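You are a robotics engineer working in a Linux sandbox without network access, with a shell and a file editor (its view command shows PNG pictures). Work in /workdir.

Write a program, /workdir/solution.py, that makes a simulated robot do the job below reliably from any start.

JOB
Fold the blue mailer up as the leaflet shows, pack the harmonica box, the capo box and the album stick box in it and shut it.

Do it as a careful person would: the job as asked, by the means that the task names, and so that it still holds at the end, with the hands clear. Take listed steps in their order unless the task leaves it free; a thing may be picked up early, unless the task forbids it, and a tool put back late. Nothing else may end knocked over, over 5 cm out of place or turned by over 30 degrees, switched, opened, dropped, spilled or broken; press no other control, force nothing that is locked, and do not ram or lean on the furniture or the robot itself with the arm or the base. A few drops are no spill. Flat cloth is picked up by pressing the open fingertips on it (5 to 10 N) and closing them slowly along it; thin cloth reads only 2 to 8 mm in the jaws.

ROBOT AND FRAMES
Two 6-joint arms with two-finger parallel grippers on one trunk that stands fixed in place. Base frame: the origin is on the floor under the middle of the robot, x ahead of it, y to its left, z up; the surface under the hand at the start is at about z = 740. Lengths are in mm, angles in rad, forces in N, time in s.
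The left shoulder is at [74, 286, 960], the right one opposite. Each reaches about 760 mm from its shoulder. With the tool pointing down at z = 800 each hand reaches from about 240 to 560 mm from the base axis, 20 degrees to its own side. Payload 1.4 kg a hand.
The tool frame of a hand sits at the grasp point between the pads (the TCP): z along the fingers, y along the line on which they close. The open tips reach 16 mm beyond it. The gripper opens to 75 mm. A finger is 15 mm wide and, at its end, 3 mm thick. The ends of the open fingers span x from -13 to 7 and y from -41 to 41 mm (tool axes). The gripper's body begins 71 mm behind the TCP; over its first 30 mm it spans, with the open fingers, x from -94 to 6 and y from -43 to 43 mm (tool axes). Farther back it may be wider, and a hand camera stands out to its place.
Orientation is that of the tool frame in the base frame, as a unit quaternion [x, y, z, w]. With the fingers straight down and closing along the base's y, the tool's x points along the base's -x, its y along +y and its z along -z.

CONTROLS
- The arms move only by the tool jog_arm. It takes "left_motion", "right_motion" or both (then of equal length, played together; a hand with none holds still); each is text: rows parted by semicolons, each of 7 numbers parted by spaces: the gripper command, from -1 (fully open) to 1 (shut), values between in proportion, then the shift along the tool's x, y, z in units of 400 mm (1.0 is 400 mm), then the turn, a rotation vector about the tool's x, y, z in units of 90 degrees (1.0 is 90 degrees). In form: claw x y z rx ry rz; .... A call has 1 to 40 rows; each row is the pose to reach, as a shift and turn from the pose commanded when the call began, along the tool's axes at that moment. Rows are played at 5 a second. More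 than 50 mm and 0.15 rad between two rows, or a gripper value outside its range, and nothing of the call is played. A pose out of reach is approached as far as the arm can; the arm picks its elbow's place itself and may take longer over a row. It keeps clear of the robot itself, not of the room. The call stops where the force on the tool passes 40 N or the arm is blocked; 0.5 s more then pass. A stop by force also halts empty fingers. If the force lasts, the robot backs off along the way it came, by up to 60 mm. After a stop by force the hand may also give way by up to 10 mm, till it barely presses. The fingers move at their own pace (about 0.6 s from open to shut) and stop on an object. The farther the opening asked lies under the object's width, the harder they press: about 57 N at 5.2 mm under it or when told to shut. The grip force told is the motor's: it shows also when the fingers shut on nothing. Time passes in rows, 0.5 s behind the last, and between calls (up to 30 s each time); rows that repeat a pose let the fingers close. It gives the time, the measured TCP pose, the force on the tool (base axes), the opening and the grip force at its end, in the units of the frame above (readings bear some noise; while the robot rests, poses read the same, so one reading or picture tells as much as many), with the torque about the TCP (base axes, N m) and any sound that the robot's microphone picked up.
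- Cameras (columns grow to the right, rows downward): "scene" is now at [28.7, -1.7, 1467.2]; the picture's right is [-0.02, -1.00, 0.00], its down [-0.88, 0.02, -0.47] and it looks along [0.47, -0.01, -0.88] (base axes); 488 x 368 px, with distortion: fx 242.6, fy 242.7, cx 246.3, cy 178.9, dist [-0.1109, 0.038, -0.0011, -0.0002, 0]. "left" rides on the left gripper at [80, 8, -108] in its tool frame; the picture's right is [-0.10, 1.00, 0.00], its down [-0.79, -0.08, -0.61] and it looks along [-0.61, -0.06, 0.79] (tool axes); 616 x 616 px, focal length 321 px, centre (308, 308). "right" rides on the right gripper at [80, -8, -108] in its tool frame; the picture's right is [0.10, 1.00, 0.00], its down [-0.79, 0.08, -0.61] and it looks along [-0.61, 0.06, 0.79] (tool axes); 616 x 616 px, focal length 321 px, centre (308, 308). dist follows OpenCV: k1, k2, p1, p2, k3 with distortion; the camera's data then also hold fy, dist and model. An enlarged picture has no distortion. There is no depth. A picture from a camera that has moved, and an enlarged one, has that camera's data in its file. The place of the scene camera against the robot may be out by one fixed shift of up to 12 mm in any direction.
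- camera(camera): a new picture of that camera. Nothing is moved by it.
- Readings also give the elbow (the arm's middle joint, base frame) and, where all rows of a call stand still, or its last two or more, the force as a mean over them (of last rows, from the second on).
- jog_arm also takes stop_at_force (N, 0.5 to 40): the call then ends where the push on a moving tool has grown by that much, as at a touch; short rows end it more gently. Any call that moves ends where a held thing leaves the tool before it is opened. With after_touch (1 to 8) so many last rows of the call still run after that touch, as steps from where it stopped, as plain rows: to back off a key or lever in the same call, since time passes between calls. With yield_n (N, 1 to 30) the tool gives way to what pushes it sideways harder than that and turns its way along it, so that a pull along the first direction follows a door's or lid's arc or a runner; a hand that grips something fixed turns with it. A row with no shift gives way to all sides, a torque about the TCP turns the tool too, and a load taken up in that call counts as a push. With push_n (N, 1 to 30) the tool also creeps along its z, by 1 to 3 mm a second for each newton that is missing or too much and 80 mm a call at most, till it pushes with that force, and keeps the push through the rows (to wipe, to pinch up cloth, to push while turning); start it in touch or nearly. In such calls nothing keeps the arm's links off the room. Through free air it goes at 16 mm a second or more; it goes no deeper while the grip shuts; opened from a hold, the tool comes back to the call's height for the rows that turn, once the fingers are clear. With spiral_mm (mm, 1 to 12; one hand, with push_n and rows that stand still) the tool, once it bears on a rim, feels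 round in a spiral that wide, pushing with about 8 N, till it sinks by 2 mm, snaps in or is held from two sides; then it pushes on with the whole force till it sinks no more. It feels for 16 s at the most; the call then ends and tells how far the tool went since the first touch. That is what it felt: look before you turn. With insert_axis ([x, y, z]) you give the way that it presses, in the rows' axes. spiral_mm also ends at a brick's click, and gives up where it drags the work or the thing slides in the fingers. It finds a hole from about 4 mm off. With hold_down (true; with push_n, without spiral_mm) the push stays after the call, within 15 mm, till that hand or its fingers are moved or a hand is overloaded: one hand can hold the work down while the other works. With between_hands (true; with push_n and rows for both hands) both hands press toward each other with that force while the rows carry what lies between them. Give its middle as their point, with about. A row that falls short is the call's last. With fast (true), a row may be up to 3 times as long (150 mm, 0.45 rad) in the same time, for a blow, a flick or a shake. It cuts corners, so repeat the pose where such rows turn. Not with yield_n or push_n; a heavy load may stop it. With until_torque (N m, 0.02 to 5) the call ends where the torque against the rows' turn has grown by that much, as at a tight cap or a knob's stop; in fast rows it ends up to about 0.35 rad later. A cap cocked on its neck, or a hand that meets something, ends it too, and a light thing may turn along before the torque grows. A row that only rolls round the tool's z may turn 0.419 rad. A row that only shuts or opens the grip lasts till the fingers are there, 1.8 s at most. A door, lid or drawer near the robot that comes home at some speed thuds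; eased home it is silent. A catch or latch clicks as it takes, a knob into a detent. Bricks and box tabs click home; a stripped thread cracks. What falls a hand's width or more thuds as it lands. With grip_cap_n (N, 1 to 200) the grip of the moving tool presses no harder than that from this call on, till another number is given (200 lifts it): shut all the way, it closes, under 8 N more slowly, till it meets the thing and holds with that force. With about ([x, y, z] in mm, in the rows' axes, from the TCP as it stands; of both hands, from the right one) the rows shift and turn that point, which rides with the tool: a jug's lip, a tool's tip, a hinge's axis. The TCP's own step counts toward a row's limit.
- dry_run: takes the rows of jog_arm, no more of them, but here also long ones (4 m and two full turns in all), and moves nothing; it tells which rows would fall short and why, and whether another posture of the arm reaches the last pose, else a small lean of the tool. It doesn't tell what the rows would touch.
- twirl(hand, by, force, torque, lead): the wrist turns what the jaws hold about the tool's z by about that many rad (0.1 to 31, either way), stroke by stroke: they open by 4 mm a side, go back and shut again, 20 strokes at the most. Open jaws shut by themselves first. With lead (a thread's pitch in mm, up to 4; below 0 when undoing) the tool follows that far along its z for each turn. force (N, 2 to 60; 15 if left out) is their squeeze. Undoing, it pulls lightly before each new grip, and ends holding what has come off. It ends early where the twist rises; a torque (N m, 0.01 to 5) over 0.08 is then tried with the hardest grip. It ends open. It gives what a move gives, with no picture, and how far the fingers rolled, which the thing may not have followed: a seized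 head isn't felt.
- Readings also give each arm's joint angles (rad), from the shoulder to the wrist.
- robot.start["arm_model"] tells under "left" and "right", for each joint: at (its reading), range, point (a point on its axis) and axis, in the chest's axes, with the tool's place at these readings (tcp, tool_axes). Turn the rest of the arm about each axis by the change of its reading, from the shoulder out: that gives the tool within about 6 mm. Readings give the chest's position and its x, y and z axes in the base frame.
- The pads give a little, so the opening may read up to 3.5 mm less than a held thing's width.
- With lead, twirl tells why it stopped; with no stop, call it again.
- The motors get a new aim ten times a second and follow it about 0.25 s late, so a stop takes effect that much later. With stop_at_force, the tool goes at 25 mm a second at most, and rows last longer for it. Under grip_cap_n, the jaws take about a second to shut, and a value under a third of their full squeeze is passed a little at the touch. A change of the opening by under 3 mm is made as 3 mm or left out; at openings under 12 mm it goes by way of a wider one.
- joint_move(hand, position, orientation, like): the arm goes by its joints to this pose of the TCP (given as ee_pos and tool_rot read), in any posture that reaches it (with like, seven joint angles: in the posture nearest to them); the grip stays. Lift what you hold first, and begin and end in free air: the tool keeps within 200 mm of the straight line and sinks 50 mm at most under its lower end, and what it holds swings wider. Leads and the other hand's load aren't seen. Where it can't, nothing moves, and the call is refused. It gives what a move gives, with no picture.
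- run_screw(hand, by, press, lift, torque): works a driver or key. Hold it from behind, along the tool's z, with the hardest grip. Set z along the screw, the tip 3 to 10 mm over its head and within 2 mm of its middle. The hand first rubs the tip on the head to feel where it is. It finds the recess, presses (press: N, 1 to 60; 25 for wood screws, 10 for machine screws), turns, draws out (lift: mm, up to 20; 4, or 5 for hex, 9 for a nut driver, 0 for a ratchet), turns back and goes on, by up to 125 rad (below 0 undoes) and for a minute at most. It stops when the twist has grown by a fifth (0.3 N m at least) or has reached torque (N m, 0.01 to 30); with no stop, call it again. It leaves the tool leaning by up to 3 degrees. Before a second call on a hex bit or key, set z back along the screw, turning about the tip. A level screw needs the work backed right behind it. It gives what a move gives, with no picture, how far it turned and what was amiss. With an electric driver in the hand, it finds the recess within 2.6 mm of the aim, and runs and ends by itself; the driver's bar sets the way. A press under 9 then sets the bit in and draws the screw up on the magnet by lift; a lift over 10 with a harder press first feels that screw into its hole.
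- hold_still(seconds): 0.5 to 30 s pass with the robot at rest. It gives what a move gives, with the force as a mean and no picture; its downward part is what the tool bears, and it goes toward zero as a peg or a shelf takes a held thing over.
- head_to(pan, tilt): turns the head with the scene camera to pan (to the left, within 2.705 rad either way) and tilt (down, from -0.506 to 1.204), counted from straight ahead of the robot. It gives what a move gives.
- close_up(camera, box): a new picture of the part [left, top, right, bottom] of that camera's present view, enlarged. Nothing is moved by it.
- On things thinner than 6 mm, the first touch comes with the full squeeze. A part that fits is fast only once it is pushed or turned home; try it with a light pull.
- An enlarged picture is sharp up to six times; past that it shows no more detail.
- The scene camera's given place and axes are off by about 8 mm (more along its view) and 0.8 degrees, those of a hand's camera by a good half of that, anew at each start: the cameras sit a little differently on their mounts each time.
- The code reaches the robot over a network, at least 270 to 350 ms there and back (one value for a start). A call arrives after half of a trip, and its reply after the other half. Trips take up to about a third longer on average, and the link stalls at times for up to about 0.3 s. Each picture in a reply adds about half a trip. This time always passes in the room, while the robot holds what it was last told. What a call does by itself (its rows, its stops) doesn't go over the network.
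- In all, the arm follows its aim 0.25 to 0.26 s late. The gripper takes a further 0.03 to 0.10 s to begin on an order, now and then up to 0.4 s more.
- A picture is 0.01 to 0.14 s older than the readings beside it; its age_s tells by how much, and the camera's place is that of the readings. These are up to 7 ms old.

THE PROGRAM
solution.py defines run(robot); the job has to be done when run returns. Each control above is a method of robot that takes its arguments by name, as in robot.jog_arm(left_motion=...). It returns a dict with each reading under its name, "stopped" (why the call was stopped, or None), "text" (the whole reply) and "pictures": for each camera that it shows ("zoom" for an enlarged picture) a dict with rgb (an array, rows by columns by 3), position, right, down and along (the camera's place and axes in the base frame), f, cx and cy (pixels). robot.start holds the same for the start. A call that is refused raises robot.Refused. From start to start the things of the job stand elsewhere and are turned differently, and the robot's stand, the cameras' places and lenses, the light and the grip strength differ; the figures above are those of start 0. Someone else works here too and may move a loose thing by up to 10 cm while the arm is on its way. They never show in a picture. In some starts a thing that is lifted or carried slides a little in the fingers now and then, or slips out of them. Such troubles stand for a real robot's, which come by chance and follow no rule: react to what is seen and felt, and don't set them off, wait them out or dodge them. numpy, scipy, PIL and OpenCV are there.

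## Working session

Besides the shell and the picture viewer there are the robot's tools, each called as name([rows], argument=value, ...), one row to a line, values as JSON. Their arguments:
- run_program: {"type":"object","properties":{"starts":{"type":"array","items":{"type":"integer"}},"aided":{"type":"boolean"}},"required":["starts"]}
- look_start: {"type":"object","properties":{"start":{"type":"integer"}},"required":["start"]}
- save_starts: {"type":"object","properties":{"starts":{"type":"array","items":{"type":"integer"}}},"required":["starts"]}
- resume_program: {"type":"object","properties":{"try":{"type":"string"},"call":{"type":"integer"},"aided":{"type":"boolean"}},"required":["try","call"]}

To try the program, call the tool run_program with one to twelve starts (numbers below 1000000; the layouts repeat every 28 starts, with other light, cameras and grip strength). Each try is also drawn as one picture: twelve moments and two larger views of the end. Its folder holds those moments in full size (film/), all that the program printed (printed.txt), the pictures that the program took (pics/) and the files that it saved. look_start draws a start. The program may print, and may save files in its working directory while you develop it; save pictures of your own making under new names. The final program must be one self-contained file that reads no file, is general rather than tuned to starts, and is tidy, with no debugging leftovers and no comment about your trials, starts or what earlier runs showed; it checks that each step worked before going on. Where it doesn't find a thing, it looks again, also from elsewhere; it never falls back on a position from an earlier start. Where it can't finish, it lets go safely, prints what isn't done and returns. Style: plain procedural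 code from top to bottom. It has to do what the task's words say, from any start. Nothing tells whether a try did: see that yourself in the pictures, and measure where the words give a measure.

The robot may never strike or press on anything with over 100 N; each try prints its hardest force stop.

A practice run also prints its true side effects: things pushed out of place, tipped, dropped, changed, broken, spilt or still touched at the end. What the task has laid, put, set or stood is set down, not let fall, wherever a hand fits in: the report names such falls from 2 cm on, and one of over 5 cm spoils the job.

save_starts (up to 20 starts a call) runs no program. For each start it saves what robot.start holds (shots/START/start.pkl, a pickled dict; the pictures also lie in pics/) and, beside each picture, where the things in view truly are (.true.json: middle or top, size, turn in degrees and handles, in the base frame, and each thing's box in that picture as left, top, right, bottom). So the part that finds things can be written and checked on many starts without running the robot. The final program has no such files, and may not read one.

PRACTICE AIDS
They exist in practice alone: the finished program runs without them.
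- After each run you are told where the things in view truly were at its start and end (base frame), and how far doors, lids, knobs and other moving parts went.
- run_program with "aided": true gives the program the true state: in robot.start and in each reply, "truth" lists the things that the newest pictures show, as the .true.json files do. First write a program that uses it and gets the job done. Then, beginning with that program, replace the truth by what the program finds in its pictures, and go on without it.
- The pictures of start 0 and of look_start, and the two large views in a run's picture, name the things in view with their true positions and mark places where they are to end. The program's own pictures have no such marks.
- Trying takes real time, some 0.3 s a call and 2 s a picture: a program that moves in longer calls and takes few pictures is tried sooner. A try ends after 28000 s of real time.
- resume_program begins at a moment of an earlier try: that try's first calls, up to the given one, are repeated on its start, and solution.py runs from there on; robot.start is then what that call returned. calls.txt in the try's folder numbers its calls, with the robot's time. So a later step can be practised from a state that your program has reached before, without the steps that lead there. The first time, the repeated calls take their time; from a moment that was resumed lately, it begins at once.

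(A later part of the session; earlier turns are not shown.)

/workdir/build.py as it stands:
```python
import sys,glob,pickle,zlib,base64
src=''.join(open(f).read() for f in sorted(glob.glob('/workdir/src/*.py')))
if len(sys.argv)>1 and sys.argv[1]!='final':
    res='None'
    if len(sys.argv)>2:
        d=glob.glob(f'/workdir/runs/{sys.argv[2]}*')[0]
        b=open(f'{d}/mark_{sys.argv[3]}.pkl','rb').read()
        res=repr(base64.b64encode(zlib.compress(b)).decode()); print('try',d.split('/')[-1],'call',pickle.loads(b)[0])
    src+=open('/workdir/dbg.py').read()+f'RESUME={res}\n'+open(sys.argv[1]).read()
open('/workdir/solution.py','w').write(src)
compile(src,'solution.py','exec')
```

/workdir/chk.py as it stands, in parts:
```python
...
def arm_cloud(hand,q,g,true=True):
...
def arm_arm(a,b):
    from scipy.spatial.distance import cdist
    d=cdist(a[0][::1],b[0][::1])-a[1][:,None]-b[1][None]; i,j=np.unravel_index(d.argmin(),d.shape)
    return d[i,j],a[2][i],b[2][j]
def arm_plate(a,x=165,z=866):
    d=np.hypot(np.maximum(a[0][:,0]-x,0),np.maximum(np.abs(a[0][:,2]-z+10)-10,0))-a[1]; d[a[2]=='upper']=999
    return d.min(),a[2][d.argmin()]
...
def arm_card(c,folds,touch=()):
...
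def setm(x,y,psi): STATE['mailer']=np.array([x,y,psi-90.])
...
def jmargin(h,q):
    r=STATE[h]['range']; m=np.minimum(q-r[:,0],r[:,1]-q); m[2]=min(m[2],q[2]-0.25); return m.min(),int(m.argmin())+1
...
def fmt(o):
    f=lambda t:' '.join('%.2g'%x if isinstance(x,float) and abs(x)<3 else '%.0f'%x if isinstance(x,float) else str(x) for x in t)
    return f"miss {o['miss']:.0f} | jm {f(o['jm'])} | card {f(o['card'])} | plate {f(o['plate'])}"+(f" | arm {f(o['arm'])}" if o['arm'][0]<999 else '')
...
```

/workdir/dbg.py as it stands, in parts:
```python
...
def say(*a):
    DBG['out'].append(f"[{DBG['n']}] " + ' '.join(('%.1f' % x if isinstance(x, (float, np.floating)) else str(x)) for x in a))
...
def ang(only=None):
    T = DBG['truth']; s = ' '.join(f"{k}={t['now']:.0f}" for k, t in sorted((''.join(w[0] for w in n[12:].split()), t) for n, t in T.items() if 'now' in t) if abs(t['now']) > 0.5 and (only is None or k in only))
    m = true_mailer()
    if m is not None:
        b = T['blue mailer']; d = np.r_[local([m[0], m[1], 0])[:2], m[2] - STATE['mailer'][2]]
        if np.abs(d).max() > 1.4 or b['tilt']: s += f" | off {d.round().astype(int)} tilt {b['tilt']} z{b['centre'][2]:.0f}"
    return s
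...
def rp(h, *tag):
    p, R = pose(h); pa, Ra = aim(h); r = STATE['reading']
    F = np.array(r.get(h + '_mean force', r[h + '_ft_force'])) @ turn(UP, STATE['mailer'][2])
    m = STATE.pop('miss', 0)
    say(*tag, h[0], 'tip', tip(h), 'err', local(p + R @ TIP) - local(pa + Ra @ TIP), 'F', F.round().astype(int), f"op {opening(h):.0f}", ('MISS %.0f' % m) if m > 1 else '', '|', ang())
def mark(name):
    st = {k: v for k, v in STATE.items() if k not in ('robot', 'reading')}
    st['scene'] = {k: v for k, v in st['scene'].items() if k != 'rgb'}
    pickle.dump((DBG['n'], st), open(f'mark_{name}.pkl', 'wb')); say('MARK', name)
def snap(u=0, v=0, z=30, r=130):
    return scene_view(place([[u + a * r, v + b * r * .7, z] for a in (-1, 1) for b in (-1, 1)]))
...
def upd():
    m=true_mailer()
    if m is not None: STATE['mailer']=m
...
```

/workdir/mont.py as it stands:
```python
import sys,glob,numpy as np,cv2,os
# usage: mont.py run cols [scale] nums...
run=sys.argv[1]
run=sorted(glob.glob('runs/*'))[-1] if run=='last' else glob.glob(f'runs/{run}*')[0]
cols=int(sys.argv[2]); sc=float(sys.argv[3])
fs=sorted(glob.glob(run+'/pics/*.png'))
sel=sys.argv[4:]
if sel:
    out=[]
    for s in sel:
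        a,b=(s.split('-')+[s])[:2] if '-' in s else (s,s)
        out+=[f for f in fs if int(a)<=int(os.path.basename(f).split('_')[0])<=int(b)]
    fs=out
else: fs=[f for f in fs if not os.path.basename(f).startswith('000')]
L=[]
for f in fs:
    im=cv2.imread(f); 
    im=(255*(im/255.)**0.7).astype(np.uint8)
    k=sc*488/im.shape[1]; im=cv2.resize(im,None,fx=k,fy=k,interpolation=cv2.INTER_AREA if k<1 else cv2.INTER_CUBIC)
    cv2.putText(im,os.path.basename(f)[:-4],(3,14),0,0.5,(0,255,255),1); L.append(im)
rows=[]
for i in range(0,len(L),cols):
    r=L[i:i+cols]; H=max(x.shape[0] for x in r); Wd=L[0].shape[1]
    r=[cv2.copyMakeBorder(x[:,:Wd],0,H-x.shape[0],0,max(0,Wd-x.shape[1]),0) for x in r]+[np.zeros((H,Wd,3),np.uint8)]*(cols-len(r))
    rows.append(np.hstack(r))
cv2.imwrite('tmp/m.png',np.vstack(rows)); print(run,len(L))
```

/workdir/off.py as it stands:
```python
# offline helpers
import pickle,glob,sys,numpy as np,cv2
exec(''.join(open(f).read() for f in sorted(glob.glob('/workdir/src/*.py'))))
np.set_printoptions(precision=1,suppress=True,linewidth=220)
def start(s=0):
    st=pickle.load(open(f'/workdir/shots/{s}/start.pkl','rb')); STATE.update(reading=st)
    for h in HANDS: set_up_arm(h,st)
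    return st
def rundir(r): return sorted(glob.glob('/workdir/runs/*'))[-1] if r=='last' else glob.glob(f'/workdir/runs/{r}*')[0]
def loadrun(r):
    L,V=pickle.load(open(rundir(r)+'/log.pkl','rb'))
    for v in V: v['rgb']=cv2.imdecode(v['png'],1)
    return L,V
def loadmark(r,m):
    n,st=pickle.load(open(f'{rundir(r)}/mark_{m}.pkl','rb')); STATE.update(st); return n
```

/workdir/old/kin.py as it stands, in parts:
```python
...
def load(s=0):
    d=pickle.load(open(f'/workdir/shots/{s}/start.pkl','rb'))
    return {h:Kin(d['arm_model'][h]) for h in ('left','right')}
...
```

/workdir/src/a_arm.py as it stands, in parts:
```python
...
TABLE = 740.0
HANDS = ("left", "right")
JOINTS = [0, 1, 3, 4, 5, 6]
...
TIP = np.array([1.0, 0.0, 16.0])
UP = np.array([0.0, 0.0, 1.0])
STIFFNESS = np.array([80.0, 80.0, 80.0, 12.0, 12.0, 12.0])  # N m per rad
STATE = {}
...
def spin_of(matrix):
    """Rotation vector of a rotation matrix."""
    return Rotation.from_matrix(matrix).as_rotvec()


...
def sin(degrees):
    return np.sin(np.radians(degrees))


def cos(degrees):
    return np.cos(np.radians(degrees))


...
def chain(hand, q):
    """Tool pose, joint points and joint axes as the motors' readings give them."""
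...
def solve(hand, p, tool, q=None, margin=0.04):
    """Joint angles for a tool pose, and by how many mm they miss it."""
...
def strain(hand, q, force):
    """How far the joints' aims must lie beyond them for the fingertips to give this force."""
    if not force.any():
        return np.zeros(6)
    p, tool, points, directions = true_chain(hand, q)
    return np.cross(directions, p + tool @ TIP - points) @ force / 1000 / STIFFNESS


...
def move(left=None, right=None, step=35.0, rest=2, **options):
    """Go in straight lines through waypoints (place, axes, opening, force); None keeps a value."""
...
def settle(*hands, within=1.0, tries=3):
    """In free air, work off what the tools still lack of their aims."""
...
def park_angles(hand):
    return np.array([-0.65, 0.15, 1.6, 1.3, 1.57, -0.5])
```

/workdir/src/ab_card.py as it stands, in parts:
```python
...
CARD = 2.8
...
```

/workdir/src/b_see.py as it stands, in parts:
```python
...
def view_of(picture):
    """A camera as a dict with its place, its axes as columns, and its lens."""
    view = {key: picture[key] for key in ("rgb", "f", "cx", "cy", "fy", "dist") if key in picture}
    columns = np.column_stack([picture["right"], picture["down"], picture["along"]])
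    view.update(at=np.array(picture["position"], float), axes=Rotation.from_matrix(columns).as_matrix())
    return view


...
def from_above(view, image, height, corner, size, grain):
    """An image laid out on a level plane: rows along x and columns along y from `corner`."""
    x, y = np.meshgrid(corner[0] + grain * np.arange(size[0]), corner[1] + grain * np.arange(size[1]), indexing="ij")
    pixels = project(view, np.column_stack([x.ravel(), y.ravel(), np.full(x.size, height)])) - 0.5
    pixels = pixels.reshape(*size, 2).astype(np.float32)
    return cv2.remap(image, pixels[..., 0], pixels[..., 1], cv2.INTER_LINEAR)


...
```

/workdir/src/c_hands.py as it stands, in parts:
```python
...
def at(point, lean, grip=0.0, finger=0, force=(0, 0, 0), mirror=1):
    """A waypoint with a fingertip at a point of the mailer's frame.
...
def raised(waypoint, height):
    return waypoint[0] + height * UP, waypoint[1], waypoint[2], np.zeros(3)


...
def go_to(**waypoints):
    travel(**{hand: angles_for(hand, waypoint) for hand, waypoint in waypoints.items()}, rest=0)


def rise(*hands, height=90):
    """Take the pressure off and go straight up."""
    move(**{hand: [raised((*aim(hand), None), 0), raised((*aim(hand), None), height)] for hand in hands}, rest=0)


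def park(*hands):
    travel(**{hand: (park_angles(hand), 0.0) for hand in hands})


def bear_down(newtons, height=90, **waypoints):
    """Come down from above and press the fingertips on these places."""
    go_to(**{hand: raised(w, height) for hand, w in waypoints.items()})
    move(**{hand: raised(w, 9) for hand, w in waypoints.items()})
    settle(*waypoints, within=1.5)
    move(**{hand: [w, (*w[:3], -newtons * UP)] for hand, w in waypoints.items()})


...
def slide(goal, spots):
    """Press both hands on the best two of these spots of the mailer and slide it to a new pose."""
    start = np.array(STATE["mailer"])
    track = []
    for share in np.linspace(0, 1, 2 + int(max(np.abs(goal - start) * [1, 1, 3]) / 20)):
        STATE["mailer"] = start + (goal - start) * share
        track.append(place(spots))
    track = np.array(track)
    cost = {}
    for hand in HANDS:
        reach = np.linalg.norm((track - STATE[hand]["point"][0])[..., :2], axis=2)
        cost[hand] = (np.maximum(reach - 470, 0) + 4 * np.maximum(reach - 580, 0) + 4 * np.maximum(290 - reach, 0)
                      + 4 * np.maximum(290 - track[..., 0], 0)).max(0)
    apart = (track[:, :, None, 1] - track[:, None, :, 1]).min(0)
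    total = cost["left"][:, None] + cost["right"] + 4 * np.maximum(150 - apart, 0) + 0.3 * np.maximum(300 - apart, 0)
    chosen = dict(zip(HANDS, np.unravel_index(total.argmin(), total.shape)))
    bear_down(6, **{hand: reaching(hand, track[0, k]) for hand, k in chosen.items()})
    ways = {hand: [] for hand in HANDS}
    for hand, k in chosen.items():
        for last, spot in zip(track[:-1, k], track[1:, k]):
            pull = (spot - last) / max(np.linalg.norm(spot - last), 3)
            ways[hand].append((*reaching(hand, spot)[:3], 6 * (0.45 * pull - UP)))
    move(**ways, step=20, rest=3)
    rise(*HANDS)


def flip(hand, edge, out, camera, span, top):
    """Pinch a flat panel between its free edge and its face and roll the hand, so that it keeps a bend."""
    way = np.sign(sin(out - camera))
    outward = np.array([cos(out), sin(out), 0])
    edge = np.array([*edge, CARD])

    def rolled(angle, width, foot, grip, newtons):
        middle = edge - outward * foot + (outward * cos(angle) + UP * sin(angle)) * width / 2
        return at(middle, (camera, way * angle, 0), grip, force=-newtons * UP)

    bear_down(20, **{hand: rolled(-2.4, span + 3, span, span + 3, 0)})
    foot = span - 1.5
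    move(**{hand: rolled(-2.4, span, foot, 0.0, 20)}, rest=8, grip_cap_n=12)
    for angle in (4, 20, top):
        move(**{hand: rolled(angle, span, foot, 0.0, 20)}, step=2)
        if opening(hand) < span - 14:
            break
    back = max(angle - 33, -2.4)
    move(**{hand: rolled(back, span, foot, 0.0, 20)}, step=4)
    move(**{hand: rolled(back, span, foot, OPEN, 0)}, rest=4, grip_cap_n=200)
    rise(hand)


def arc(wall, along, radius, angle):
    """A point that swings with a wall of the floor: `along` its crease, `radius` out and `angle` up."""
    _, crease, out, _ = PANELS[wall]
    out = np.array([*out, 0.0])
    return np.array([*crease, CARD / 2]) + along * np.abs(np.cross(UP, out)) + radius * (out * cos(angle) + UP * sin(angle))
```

```bash
cd /workdir; cat $(ls -d runs/* | tail -1)/out.txt; python3 mont.py last 1 1.6
```

```text
[47] before rise l tip [-127.2   94.2    2.3] err [-2.2 -0.8 -0.5] F [2 2 5] op 0  |  | off [26  5  1] tilt 0 z742
[47] before rise r tip [225.8   1.1   2.3] err [ 5.8  1.1 -0.5] F [ 4 -1  7] op 0  |  | off [26  5  1] tilt 0 z742
[48] [371.3 176.2 -74. ]
[55] before rise l tip [-124.4   96.7    2.7] err [ 0.6  1.7 -0.1] F [3 2 6] op 0  |  | off [9 3 1] tilt 0 z741
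[55] before rise r tip [224.6   1.9   1.7] err [ 4.6  1.9 -1.1] F [ 3 -2  7] op 0  |  | off [9 3 1] tilt 0 z741
[57] [365.7 192.  -74. ]
[57] MARK p1
[68] front l tip [ 26.  -92.7 100.9] err [6.  3.9 1.2] F [ 1  0 -1] op 75  | fw=14
[79] li l tip [-221.     6.6  103.7] err [-1.7  6.6  1. ] F [ 1  0 -1] op 75  | fw=14 liw=17 lwt=-2
[91] lw l tip [-127.2  196.8  101.2] err [-2.   0.1  0.4] F [-1  2 -1] op 74 MISS 27 | liw=17 llw=15 lwt=-2
[105] ri r tip [224.5   0.5 108.5] err [3.7 2.7 7.5] F [0 0 0] op 75 MISS 38 | fw=15 liw=17 lwt=-2 riw=6 rwt=-2 | off [ 3 -2  0] tilt 0 z742
[106] fw=15 liw=17 llw=15 lwt=-2
[107] MARK flipped
runs/021_start0 1
```

```bash
cd /workdir; cat > mock.py <<'EOF'
from chk import *
import chk, off, inspect
G=off.__dict__
REC=[]; OPT=dict(card=True,ignore=())
def _where():
    for f in inspect.stack(0)[2:]:
        if f.function not in ('move','travel','go_to','rise','park','play','bear_down','<dictcomp>','_where','send'): return f"{f.function}:{f.lineno}"
def _play(paths,rest=2,**o):
    n=len(next(iter(paths.values()))); w=_where(); rec=dict(w=w,miss=STATE.pop('miss',0),jm=(9,0),card=(999,),plate=(999,),arm=(999,))
    for k in sorted(set(list(range(0,n,2))+[n-1])):
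        for h,p in paths.items(): STATE[h].update(goal=p[k][0],sent=p[k][0],grip=p[k][1],force=p[k][2])
        if OPT.get('fast'):
            for h in paths: rec['jm']=min(rec['jm'],jmargin(h,STATE[h]['goal']))
            continue
        c={h:arm_cloud(h,STATE[h]['goal'],STATE[h]['grip']) for h in HANDS}
        for h in paths:
            rec['jm']=min(rec['jm'],jmargin(h,STATE[h]['goal'])); rec['plate']=min(rec['plate'],arm_plate(c[h]))
            if OPT['card']: rec['card']=min(rec['card'],arm_card(c[h],STATE['folds'],OPT['ignore']))
        rec['arm']=min(rec['arm'],arm_arm(c['left'],c['right']))
    REC.append(rec); return True
G['play']=_play; G['settle']=lambda *a,**k:None; G['joints']=lambda h:STATE[h]['goal']; G['opening']=lambda h:75
def reset(x,y,psi,folds={}):
    setm(x,y,psi); STATE['folds']=dict(folds); REC.clear(); STATE.pop('miss',0)
    for h in HANDS: STATE[h].update(goal=park_angles(h),sent=park_angles(h),grip=0.)
def total():
    o=dict(miss=max(r['miss'] for r in REC),**{k:min(r[k] for r in REC) for k in ('jm','card','plate','arm')}); return o
def show(all=False):
    for r in REC:
        if all or r['miss']>2 or r['card'][0]<3 or r['plate'][0]<20 or r['arm'][0]<20: print('  ',r['w'],fmt(r))
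_j=off.joints
G['joints']=lambda h:np.array(STATE['reading'][h+'_joint angles'])[JOINTS]
start(0)
G['joints']=lambda h:STATE[h]['goal']
EOF
cat > t.py <<'EOF'
from mock import *
OPT['fast']=1
def tr(h,*a):
    try: flip(h,*a); return '%3.0f'%total()['miss']
    except Trouble: return '  X'
for x,y,psi in [(x,y,psi) for psi in (0,15,30) for x in (330,370) for y in (130,200,250)]:
    s=''
    for nm,h,a in [('fr','left',((20,-131.8),-90,180,72,44)),('fr','right',((20,-131.8),-90,0,72,44)),('li','left',((-253.3,0),180,-90,68,50)),('lw','left',((-155,198),180,-90,61,50)),('lw+','left',((-155,198),180,90,61,50)),('ri','left',((253.3,0),0,-90,68,50)),('ri','right',((253.3,0),0,-90,68,50)),('ri+','right',((253.3,0),0,90,68,50)),('rw','left',((155,198),0,-90,61,50)),('rw','right',((155,198),0,-90,61,50))]:
        reset(x,y,psi); s+=f' {nm}{h[0].upper()}'+tr(h,*a)
    print(x,y,psi,s)
print(STATE['left']['range'])
EOF
python3 t.py
```

```text
330 130 0  frL  0 frR 22 liL  0 lwL 16 lw+L  X riL  0 riR 15 ri+R  X rwL  X rwR  X
330 200 0  frL  0 frR  X liL  0 lwL  4 lw+L  X riL  0 riR 33 ri+R  X rwL  X rwR  X
330 250 0  frL  0 frR  X liL  0 lwL  0 lw+L  X riL  0 riR 46 ri+R  X rwL  X rwR  X
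370 130 0  frL  0 frR 36 liL  0 lwL  X lw+L  X riL 52 riR 21 ri+R  X rwL  X rwR  X
370 200 0  frL  0 frR  X liL  0 lwL  X lw+L  X riL  0 riR 38 ri+R  X rwL  X rwR  X
370 250 0  frL  0 frR  X liL  0 lwL  X lw+L  X riL  0 riR 52 ri+R  X rwL  X rwR  X
330 130 15  frL  0 frR 31 liL  0 lwL 15 lw+L  X riL  0 riR 11 ri+R  X rwL  X rwR  X
330 200 15  frL  0 frR 56 liL  0 lwL  6 lw+L  X riL  0 riR 29 ri+R  X rwL  X rwR  X
330 250 15  frL  0 frR  X liL  0 lwL  1 lw+L  X riL  0 riR 44 ri+R  X rwL  X rwR  X
370 130 15  frL  0 frR 39 liL  0 lwL 45 lw+L  X riL  X riR 16 ri+R  X rwL  X rwR  X
370 200 15  frL  0 frR 66 liL  0 lwL 25 lw+L  X riL  0 riR 35 ri+R  X rwL  X rwR  X
370 250 15  frL  0 frR  X liL  0 lwL  X lw+L  X riL  0 riR  X ri+R  X rwL  X rwR  X
330 130 30  frL  0 frR 37 liL  0 lwL 13 lw+L  X riL  X riR  6 ri+R  X rwL  X rwR  X
330 200 30  frL  0 frR 55 liL  0 lwL  6 lw+L  X riL  0 riR  X ri+R  X rwL  X rwR  X
330 250 30  frL  0 frR  X liL  0 lwL  2 lw+L  X riL  0 riR  X ri+R  X rwL  X rwR  X
370 130 30  frL  0 frR 45 liL  0 lwL 23 lw+L  X riL  X riR 19 ri+R  X rwL  X rwR  X
370 200 30  frL  0 frR 73 liL  0 lwL 17 lw+L  X riL  X riR  X ri+R  X rwL  X rwR  X
370 250 30  frL  0 frR  X liL  0 lwL 14 lw+L  X riL  0 riR  X ri+R  X rwL  X rwR  X
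[[-2.6  3. ]
 [-1.5  2.1]
 [ 0.   3.1]
 [-1.5  1.5]
 [ 0.   3.1]
 [-2.1  2.1]]
```

```bash
cd /workdir; python3 - <<'EOF'
s=open('src/c_hands.py').read()
s=s.replace("def flip(hand, edge, out, camera, span, top):","def flip(hand, edge, out, camera, span, top, pitch=0):").replace("(camera, way * angle, 0)","(camera, way * angle, pitch)")
open('src/c_hands.py','w').write(s)
EOF
cat > t.py <<'EOF'
from mock import *
OPT['fast']=1
def tr(h,*a):
    for pitch in (0,10,20,30,-10,-20):
        reset(x,y,psi)
        try:
            flip(h,*a,pitch)
            if total()['miss']<3: return '%3d'%pitch
        except Trouble: pass
    return '  X'
for x,y,psi in [(x,y,psi) for psi in (-10,0,15,30) for x in (330,390) for y in (100,170,250)]:
    s=''
    for nm,h,a in [('fr','left',((20,-131.8),-90,180,72,44)),('li','left',((-253.3,0),180,-90,68,48)),('lw','left',((-155,198),180,-90,61,48)),('ri','left',((253.3,0),0,-90,68,48)),('ri','right',((253.3,0),0,-90,68,48)),('rw','right',((155,198),0,-90,61,48))]:
        s+=f' {nm}{h[0].upper()}'+tr(h,*a)
    print(x,y,psi,s)
EOF
python3 t.py
```

```text
330 100 -10  frL  0 liL  0 lwL 20 riL  0 riR 10 rwR  X
330 170 -10  frL  0 liL  0 lwL 10 riL  0 riR  X rwR  X
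330 250 -10  frL  0 liL  0 lwL 10 riL  0 riR  X rwR  X
390 100 -10  frL 10 liL  0 lwL 30 riL 10 riR 20 rwR  X
390 170 -10  frL  0 liL  0 lwL 20 riL  0 riR  X rwR  X
390 250 -10  frL  0 liL  0 lwL 20 riL  0 riR  X rwR  X
330 100 0  frL  0 liL  0 lwL 20 riL  0 riR 10 rwR  X
330 170 0  frL  0 liL  0 lwL 10 riL  0 riR 30 rwR  X
330 250 0  frL  0 liL  0 lwL  0 riL  0 riR  X rwR  X
390 100 0  frL 10 liL  0 lwL 30 riL 20 riR 10 rwR  X
390 170 0  frL  0 liL  0 lwL 20 riL  0 riR 30 rwR  X
390 250 0  frL  0 liL  0 lwL 20 riL  0 riR  X rwR  X
330 100 15  frL  0 liL  0 lwL 20 riL 20 riR  0 rwR  X
330 170 15  frL  0 liL  0 lwL 10 riL  0 riR 20 rwR  X
330 250 15  frL  0 liL  0 lwL  0 riL  0 riR 30 rwR  X
390 100 15  frL  0 liL  0 lwL 30 riL  X riR 10 rwR  X
390 170 15  frL  0 liL  0 lwL 20 riL 20 riR 20 rwR  X
390 250 15  frL  0 liL  0 lwL 20 riL  0 riR  X rwR  X
330 100 30  frL  0 liL  0 lwL 10 riL  X riR  0 rwR  X
330 170 30  frL  0 liL  0 lwL 10 riL  0 riR 10 rwR  X
330 250 30  frL  0 liL  0 lwL  0 riL  0 riR 30 rwR  X
390 100 30  frL  0 liL  0 lwL 30 riL  X riR 10 rwR  X
390 170 30  frL  0 liL  0 lwL 20 riL 30 riR 20 rwR  X
390 250 30  frL  0 liL  0 lwL 10 riL 10 riR 30 rwR  X
```

```bash
cd /workdir; python3 - <<'EOF'
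s=open('src/c_hands.py').read()
s=s.replace("def flip(hand, edge, out, camera, span, top, pitch=0):","def flip(hand, edge, out, camera, span, top):")
s=s.replace('''    bear_down(20, **{hand: rolled(''','''    for pitch in (0, 10, 20, 30):
        if max(solve(hand, *w[:2])[1] for w in (raised(rolled(0, span, span, 0, 0), 60), rolled(top, span, span, 0, 0))) < 2:
            break
    bear_down(20, 60, **{hand: rolled(''')
open('src/c_hands.py','w').write(s)
EOF
cat > e.py <<'EOF'
def experiment():
    flip('left',(20,-131.8),-90,180,72,44); rp('left','front'); upd()
    flip('left',(253.3,0),0,-90,68,48); rp('left','ri'); upd()
    flip('left',(-253.3,0),180,-90,68,48); rp('left','li'); upd()
    flip('left',(-155,198),180,-90,61,48); rp('left','lw'); upd()
    mark('flipped')
    o=(-90,55,15)
    go_to(left=at((-200,199,70),o))
    bear_down(15,right=at((35,-10,CARD),(225,-48,0))); rp('right','hold')
    move(left=at((-180,199,8),o)); settle('left')
    move(left=[at((-175,199,3),o),at((-125,199,3),o)],step=12); rp('left','under'); snap(-60,130,50,150)
    B=lambda u,r,a,F: at(arc('back',u,r,a),o,force=F*np.array([0,-sin(a),cos(a)]))
    for u,r,a,F in ((-115,140,12,.5),(-105,140,30,1),(-95,140,55,1),(-85,120,75,1.2),(-85,100,95,1.5),(-85,88,115,1.6)):
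        move(left=B(u,r,a,F),step=12); rp('left',a)
    snap(-40,30,100,190); rp('right')
    move(left=[B(-85,88,100,0),B(-85,100,70,0),B(-200,110,65,0)],step=15); rp('left','away')
    rise('right',height=60); park('left','right'); say(ang()); snap(0,30,60,260)
    mark('back')
EOF
python3 build.py e.py 021 p1
```

```text
try 021_start0 call 57
```

resume_program(try="021_start0", call=57, aided=true)

```text
start 0: the program ran to its end; ended at 295 s after 70 calls; force stops 0; side effects: none; picture: runs/022_start0/film.png
truly, at the start (base frame, mm): blue mailer middle [405.0, 129.0, 741.0], turned -77.0 degrees; harmonica box middle [435.0, -346.0, 756.0], turned 162.0 degrees; blue mailer inside top [409.0, 130.0, 743.0], turned -77.0 degrees; capo box middle [457.0, -277.0, 756.0], turned 162.0 degrees; album stick box middle [479.0, -209.0, 756.0], turned 162.0 degrees; blue mailer front wall middle [312.0, 107.0, 741.0], turned to 0.0 degrees (shut 90.0, open 0.0); blue mailer right front ear middle [342.0, -15.0, 741.0], turned to -0.0 degrees (shut 90.0, open 0.0); order board middle [457.0, -277.0, 744.0], turned 162.0 degrees; blue mailer right inner wall middle [455.0, -84.0, 741.0], turned to 0.0 degrees (shut 90.0, open 0.0); blue mailer right wall top middle [446.0, -46.0, 741.0], turned to 0.0 degrees (shut 90.0, open 0.0); blue mailer left front ear middle [284.0, 231.0, 741.0], turned to -0.0 degrees (shut 90.0, open 0.0); blue mailer right outer wall middle [437.0, -7.0, 741.0], turned to -0.0 degrees (shut 90.0, open 0.0); blue mailer left outer wall middle [373.0, 265.0, 741.0], turned to -0.0 degrees (shut 90.0, open 0.0); blue mailer back wall middle [498.0, 151.0, 741.0], turned to -0.0 degrees (shut 90.0, open 0.0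); blue mailer right back ear middle [525.0, 28.0, 741.0], turned to 0.0 degrees (shut 90.0, open 0.0); blue mailer left wall top middle [364.0, 304.0, 741.0], turned to 0.0 degrees (shut 90.0, open 0.0)
truly, at the end (base frame, mm): blue mailer middle [366.0, 172.0, 742.0], turned -82.0 degrees; harmonica box middle [435.0, -346.0, 756.0], turned 162.0 degrees; blue mailer inside top [370.0, 172.0, 743.0], turned -82.0 degrees; capo box middle [457.0, -277.0, 756.0], turned 162.0 degrees; album stick box middle [479.0, -209.0, 756.0], turned 162.0 degrees; blue mailer left inner wall middle [334.0, 387.0, 752.0], turned to 16.9 degrees (shut 90.0, open 0.0); blue mailer left wall top middle [340.0, 350.0, 742.0], turned to -1.2 degrees (shut 90.0, open 0.0); blue mailer left outer wall middle [345.0, 310.0, 742.0], turned to 0.2 degrees (shut 90.0, open 0.0); blue mailer left front ear middle [254.0, 283.0, 742.0], turned to 0.1 degrees (shut 90.0, open 0.0); blue mailer left back ear middle [440.0, 310.0, 742.0], turned to 0.8 degrees (shut 90.0, open 0.0); purple mini plug middle [542.0, 607.0, 754.0], turned 90.0 degrees; order board middle [457.0, -277.0, 744.0], turned 162.0 degrees; red mini plug middle [542.0, 639.0, 754.0], turned 90.0 degrees; blue mailer left lid wing middle [536.0, 315.0, 751.0], turned to 20.9 degrees (shut 90.0, open 0.0); green mini plug middle [542.0, 671.0, 754.0], turned 90.0 degrees; blue mailer front wall middle [271.0, 158.0, 742.0], turned to 0.8 degrees (shut 90.0, open 0.0)
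truly, parts that move: blue mailer front wall turns from 90 (shut) to 0 (open) degrees: 0 at the start, -0.2 to 2.3 on the way, 0.8 at the end; blue mailer right front ear turns from 90 (shut) to 0 (open) degrees: -0 at the start, -0 to 2.3 on the way, 1 at the end; blue mailer right inner wall turns from 90 (shut) to 0 (open) degrees: 0 at the start, 0 to 49.5 on the way, 15.9 at the end; blue mailer right wall top turns from 90 (shut) to 0 (open) degrees: 0 at the start, -4.6 to 0.2 on the way, -1.5 at the end; blue mailer left front ear turns from 90 (shut) to 0 (open) degrees: -0 at the start, -0 to 0.1 on the way, 0.1 at the end; blue mailer right outer wall turns from 90 (shut) to 0 (open) degrees: -0 at the start, -1 to 2.3 on the way, 0.4 at the end; blue mailer left outer wall turns from 90 (shut) to 0 (open) degrees: -0 at the start, -0 to 0.2 on the way, 0.2 at the end; blue mailer back wall turns from 90 (shut) to 0 (open) degrees: -0 at the start, -0.6 to 7.1 on the way, -0.6 at the end
```

```bash
cd /workdir; cat $(ls -d runs/* | tail -1)/out.txt; python3 mont.py last 3 1
```

```text
[66] front l tip [ 23.8 -89.2  93.3] err [3.8 8.1 2. ] F [-1  1  0] op 75  |  | off [  3 -14   0] tilt 0 z742
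[79] ri l tip [226.    3.9 103.5] err [6.4 3.9 1.9] F [0 1 0] op 75  | riw=16 rwt=-2
[90] li l tip [-222.2    7.5  102.1] err [-2.5  7.5  0.5] F [ 0  1 -1] op 74  | liw=16 lwt=-2
[103] lw l tip [-127.2  206.7  101.4] err [-2.2  8.8  0.7] F [ 1 -1 -2] op 75  | liw=16 llw=10 lwt=-2
[103] MARK flipped
[109]   >> stopped in row 7 (right hand): the arm was blocked; the commanded pose is now the measured one
[109]   >> STOP stopped in row 7 (right hand): the arm was blocked; the commanded pose is now the measured one
[110] hold r tip [32.1 -9.9  2.5] err [-0.8  0.2  1.6] F [0 1 0] op 0  | llw=10 riw=16 rwt=-2
[115] under l tip [-129.6  200.2    4.3] err [-4.6  1.2  1.3] F [-1  2 -1] op 0  | llw=14 rwt=-1 | off [ 6 -1 -3] tilt 0 z741
[117] 12 l tip [-120.4  197.6   31.1] err [-5.4  1.7  0.6] F [-1  1 -1] op 0  | bw=2 llw=29 rfe=1 row=1 rwt=-1 | off [ 8 -2 -3] tilt 1 z743
[118] 30 l tip [-110.9  184.4   71.9] err [-5.9  4.1  0.5] F [-1  3 -2] op 0  | bw=7 fw=2 l=3 llw=43 rfe=2 row=2 rwt=-1 | off [ 9 -3 -3] tilt 3 z748
[119] 55 l tip [-96.6 140.4 117.9] err [-1.6  1.1  1.8] F [-1  2  0] op 0  | bw=-1 fw=1 lbe=1 llw=21 lwt=-1 rfe=1 rwt=-2 | off [16 -2 -6] tilt 0 z742
[120] 75 l tip [-85.9  87.  116.9] err [-0.9 -3.1 -0.5] F [-1  1 -1] op 0  | bw=-1 fw=1 lbe=1 liw=17 llw=21 lwt=-1 rfe=1 rwt=-2 | off [16 -2 -6] tilt 0 z742
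[121] 95 l tip [-84.7  45.7 100.4] err [ 0.3 -4.6 -0.6] F [ 0  1 -1] op 0  | bw=-1 fw=1 lbe=1 liw=17 lwt=-1 rfe=1 rwt=-2 | off [16 -2 -6] tilt 0 z742
[122] 115 l tip [-86.6  17.6  79.7] err [-1.6 -4.2 -1.4] F [ 0  1 -1] op 0  | bw=-1 fw=1 lbe=1 liw=17 lwt=-1 rfe=1 rwt=-2 | off [16 -2 -6] tilt 0 z742
[123] r tip [29.6 -8.2  6.3] err [-3.2  2.   5.4] F [0 0 0] op 0  | bw=-1 fw=1 lbe=1 liw=17 lwt=-1 rfe=1 rwt=-2 | off [16 -2 -6] tilt 0 z742
[124] away l tip [-202.9  108.6  105.7] err [-2.9  3.1  4.6] F [ 1 -2  0] op 0  | bw=-1 fw=1 lbe=1 liw=17 lwt=-1 rfe=1 rwt=-2 | off [16 -2 -6] tilt 0 z742
[126] fw=1 lbe=1 liw=17 llw=21 lwt=-1 | off [16 -2 -6] tilt 0 z742
[127] MARK back
runs/022_start0 3
```

View /workdir/tmp/m.png

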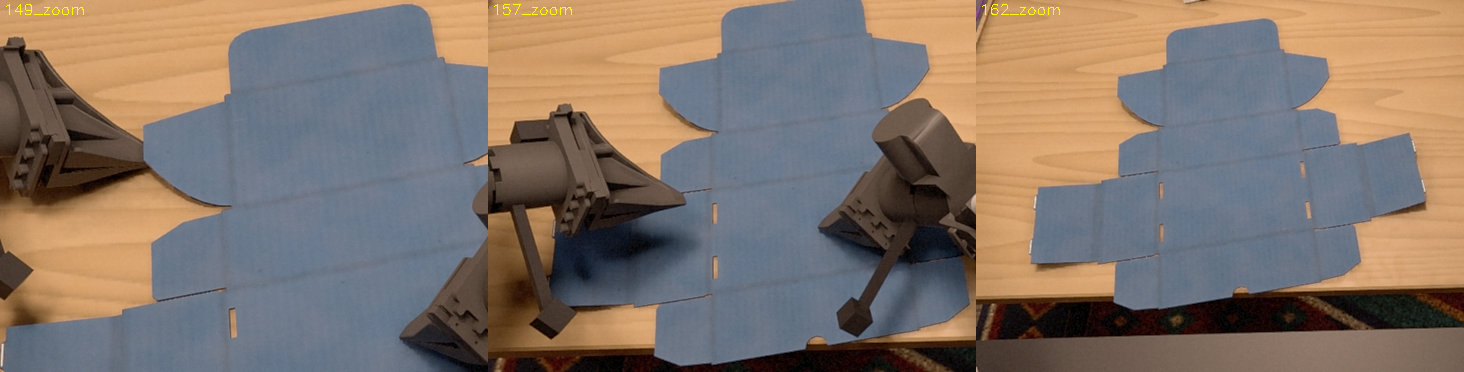

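```bash
cd /workdir; cat > t.py <<'EOF'
from off import *
import os
start(0)
rows=[]
for d in sorted(glob.glob('runs/*')):
    if not os.path.exists(d+'/log.pkl'): continue
    try: L,V=pickle.load(open(d+'/log.pkl','rb'))
    except Exception as e: continue
    out=open(d+'/out.txt').read()
    for e in L:
        if e[1]!='jog_arm': continue
        for h,(q,sent,goal,op) in e[2].items():
            (p,R),(p1,R1)=chain(h,q)[:2],chain(h,sent)[:2]
            bl=f'[{e[0]}]   >> STOP' in out
            rows.append((np.linalg.norm(p-p1),np.linalg.norm(spin_of(R.T@R1)),np.abs(q-sent).max(),d[5:8],e[0],h,bl))
rows.sort(reverse=True)
seen=set()
for r in rows[:400]:
    k=(r[3],r[5],round(r[0]/6),r[6])
    if k in seen: continue
    seen.add(k); print('%.0f %.2f %.2f'%r[:3],*r[3:])
    if len(seen)>16: break
EOF
python3 t.py; python3 - <<'EOF'
import json,glob
j=json.load(open(glob.glob('/workdir/shots/3/**/*scene*.true.json',recursive=True)[0]))
print([t['name'] for t in (j if isinstance(j,list) else j.get('things',j))])
EOF
```

```text
190 0.59 0.36 018 89 right True
170 0.27 0.34 019 74 right False
157 0.31 0.21 013 50 right False
133 0.39 0.24 022 109 right True
132 0.33 0.16 012 94 right False
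129 0.32 0.16 012 88 right False
118 0.31 0.14 014 49 right False
117 0.30 0.14 014 46 right False
110 0.33 0.17 022 76 left False
109 0.36 0.19 017 69 left False
105 0.38 0.26 019 85 left True
105 0.22 0.21 021 88 left False
100 0.15 0.36 019 69 right False
100 0.25 0.12 010 48 right False
99 0.26 0.12 010 57 right False
99 0.27 0.12 011 101 right False
98 0.25 0.11 009 50 right False
['blue mailer', 'harmonica box', 'blue mailer inside', 'capo box', 'album stick box', 'order board', 'blue mailer right inner wall', 'blue mailer right wall top', 'blue mailer front wall', 'blue mailer right outer wall', 'blue mailer right front ear', 'blue mailer back wall', 'blue mailer right back ear', 'blue mailer left outer wall', 'blue mailer left front ear', 'blue mailer left back ear']
```

```bash
cd /workdir; cat > t.py <<'EOF'
from off import *
T=[]
for s in range(28):
    st=start(s); v=view_of(st['pictures']['scene'])
    im=from_above(v,v['rgb'],TABLE,(60,-600),(190,300),4.0)[::-1,::-1]
    im=(255*(im/255.)**0.7).astype(np.uint8)[...,::-1].copy()
    for x in (160,260): cv2.line(im,(0,189-(x-60)//4),(12,189-(x-60)//4),(0,255,255),1)
    cv2.putText(im,str(s),(3,14),0,0.5,(0,255,255),1); T.append(im)
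T+=[np.zeros_like(im)]*2
cv2.imwrite('tmp/m.png',np.vstack([np.hstack(T[i:i+6]) for i in range(0,30,6)]))
EOF
python3 t.py
```

```text
(no output)
```

View /workdir/tmp/m.png

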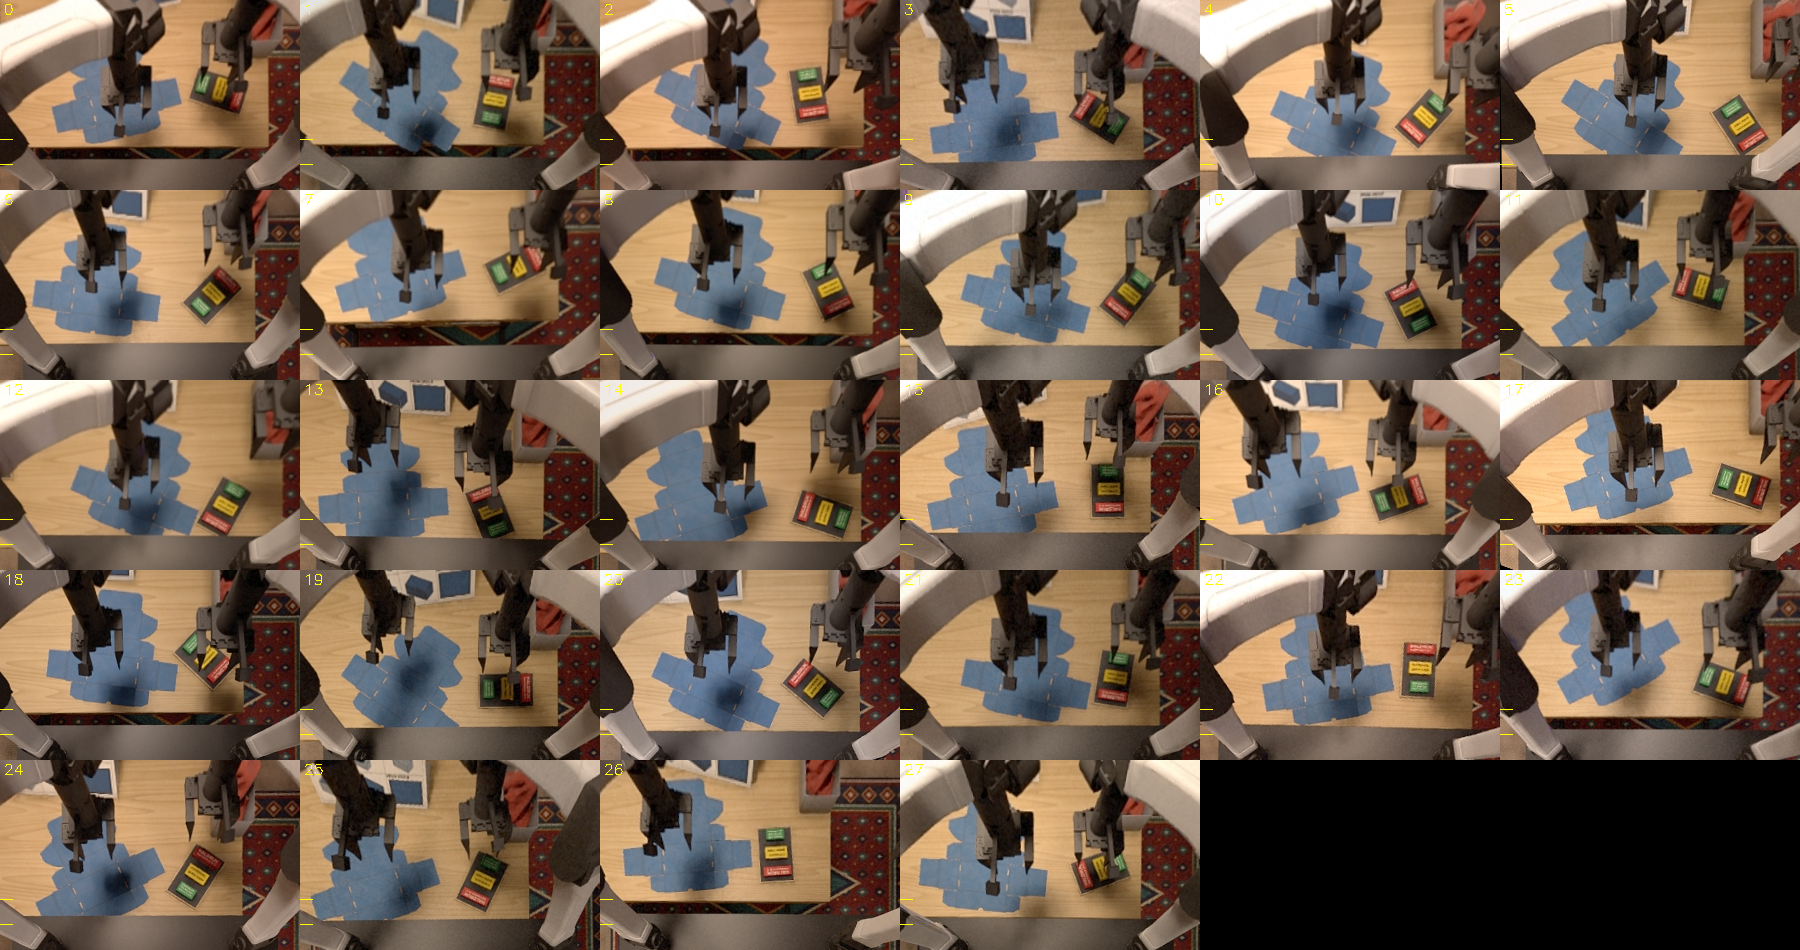

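```bash
cd /workdir; python3 - <<'EOF'
s=open('src/a_arm.py').read()
s=s.replace('''    """How far the joints' aims must lie beyond them for the fingertips to give this force."""''','''    """How far the joints' aims must lie beyond them for the fingertips to give this force.

    The force is cut down where the tool would trail its aim so far that the arm counts as blocked.
    """''')
s=s.replace('''    return np.cross(directions, p + tool @ TIP - points) @ force / 1000 / STIFFNESS
''','''    give = np.cross(directions, p + tool @ TIP - points) @ force / 1000 / STIFFNESS
    return give * min(1, 0.28 / np.linalg.norm(give @ directions))
''')
open('src/a_arm.py','w').write(s)
s=open('src/c_hands.py').read()
s=s.replace("bear_down(6, **{hand: reaching","bear_down(10, **{hand: reaching").replace("6 * (0.45 * pull - UP)","10 * (0.45 * pull - UP)")
open('src/c_hands.py','w').write(s)
EOF
cat > e.py <<'EOF'
def experiment():
    spots=np.array([(s*u,v,CARD) for s in (-1,1) for u,v in [(0,0),(70,0),(140,0),(220,0),(125,-95),(50,-100),(125,95),(50,95),(60,190),(125,195)]])
    STATE['verbose']=1
    slide(np.array([385,215,18-90.]),spots); park('right'); upd(); say(STATE['mailer'])
    STATE['verbose']=0
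    flip('left',(50,-131.8),-90,180,72,44); rp('left','front'); upd()
    flip('left',(253.3,0),0,-90,68,48); rp('left','ri'); upd()
    flip('left',(-253.3,0),180,-90,68,48); rp('left','li'); upd()
    flip('left',(-155,198),180,-90,61,48); rp('left','lw'); upd()
    mark('flipped')
    o=(-90,55,15)
    go_to(left=at((-200,199,70),o))
    bear_down(15,right=at((35,0,CARD),(225,-48,0))); rp('right','hold')
    move(left=at((-180,199,8),o)); settle('left')
    move(left=[at((-175,199,3),o),at((-125,199,3),o)],step=12); rp('left','under')
    B=lambda u,r,a,F: at(arc('back',u,r,a),o,force=F*np.array([0,-sin(a),cos(a)]))
    for u,r,a,F in ((-105,140,12,.5),(-95,140,30,1),(-85,140,55,1),(-80,120,75,1.2),(-80,100,95,1.5),(-80,88,115,1.6)):
        move(left=B(u,r,a,F),step=12); rp('left',a)
        if a in (55,115): snap(-40,70,100,190)
    rp('right')
    move(left=[B(-85,88,100,0),B(-85,100,70,0),B(-200,110,65,0)],step=15); rp('left','away')
    rise('right',height=60); park('left','right'); say(ang()); snap(0,30,60,260)
    mark('back')
EOF
python3 build.py e.py 007 cal
```

```text
try 007_start0 call 41
```

resume_program(try="007_start0", call=41, aided=true)

```text
start 0: the program ran to its end; ended at 297 s after 82 calls; force stops 0; side effects: none; picture: runs/023_start0/film.png
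truly, at the start (base frame, mm): blue mailer middle [405.0, 129.0, 741.0], turned -77.0 degrees; harmonica box middle [435.0, -346.0, 756.0], turned 162.0 degrees; blue mailer inside top [409.0, 130.0, 743.0], turned -77.0 degrees; capo box middle [457.0, -277.0, 756.0], turned 162.0 degrees; album stick box middle [479.0, -209.0, 756.0], turned 162.0 degrees; blue mailer front wall middle [312.0, 107.0, 741.0], turned to 0.0 degrees (shut 90.0, open 0.0); blue mailer right front ear middle [342.0, -15.0, 741.0], turned to -0.0 degrees (shut 90.0, open 0.0); order board middle [457.0, -277.0, 744.0], turned 162.0 degrees; blue mailer right inner wall middle [455.0, -84.0, 741.0], turned to 0.0 degrees (shut 90.0, open 0.0); blue mailer right wall top middle [446.0, -46.0, 741.0], turned to 0.0 degrees (shut 90.0, open 0.0); blue mailer left front ear middle [284.0, 231.0, 741.0], turned to -0.0 degrees (shut 90.0, open 0.0); blue mailer right outer wall middle [437.0, -7.0, 741.0], turned to -0.0 degrees (shut 90.0, open 0.0); blue mailer left outer wall middle [373.0, 265.0, 741.0], turned to -0.0 degrees (shut 90.0, open 0.0); blue mailer back wall middle [498.0, 151.0, 741.0], turned to -0.0 degrees (shut 90.0, open 0.0); blue mailer right back ear middle [525.0, 28.0, 741.0], turned to 0.0 degrees (shut 90.0, open 0.0); blue mailer left wall top middle [364.0, 304.0, 741.0], turned to 0.0 degrees (shut 90.0, open 0.0)
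truly, at the end (base frame, mm): blue mailer middle [401.0, 194.0, 741.0], turned -76.0 degrees; harmonica box middle [435.0, -346.0, 756.0], turned 162.0 degrees; blue mailer inside top [405.0, 195.0, 743.0], turned -76.0 degrees; capo box middle [457.0, -277.0, 756.0], turned 162.0 degrees; album stick box middle [479.0, -209.0, 756.0], turned 162.0 degrees; blue mailer left inner wall middle [348.0, 405.0, 751.0], turned to 16.4 degrees (shut 90.0, open 0.0); blue mailer left wall top middle [357.0, 368.0, 742.0], turned to -1.5 degrees (shut 90.0, open 0.0); blue mailer left outer wall middle [367.0, 330.0, 742.0], turned to 0.1 degrees (shut 90.0, open 0.0); blue mailer left front ear middle [280.0, 294.0, 750.0], turned to 0.0 degrees (shut 90.0, open 0.0); blue mailer left back ear middle [461.0, 340.0, 742.0], turned to 0.2 degrees (shut 90.0, open 0.0); purple mini plug middle [542.0, 607.0, 754.0], turned 90.0 degrees; order board middle [457.0, -277.0, 744.0], turned 162.0 degrees; red mini plug middle [542.0, 639.0, 754.0], turned 90.0 degrees; blue mailer left lid wing middle [556.0, 352.0, 757.0], turned to 33.4 degrees (shut 90.0, open 0.0); green mini plug middle [542.0, 671.0, 754.0], turned 90.0 degrees; blue mailer front wall middle [310.0, 171.0, 750.0], turned to 14.3 degrees (shut 90.0, open 0.0)
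truly, parts that move: blue mailer front wall turns from 90 (shut) to 0 (open) degrees: 0 at the start, -0.1 to 44.7 on the way, 14.3 at the end; blue mailer right front ear turns from 90 (shut) to 0 (open) degrees: -0 at the start, -0 to -0 on the way, 0 at the end; blue mailer right inner wall turns from 90 (shut) to 0 (open) degrees: 0 at the start, 0 to 49.8 on the way, 16 at the end; blue mailer right wall top turns from 90 (shut) to 0 (open) degrees: 0 at the start, -4.6 to 0.3 on the way, -1.5 at the end; blue mailer left front ear turns from 90 (shut) to 0 (open) degrees: -0 at the start, -0 to -0 on the way, 0 at the end; blue mailer right outer wall turns from 90 (shut) to 0 (open) degrees: -0 at the start, -1.2 to 0.2 on the way, 0.1 at the end; blue mailer left outer wall turns from 90 (shut) to 0 (open) degrees: -0 at the start, -0 to 0.2 on the way, 0.1 at the end; blue mailer back wall turns from 90 (shut) to 0 (open) degrees: -0 at the start, -0.1 to 14.4 on the way, 0.2 at the end
```

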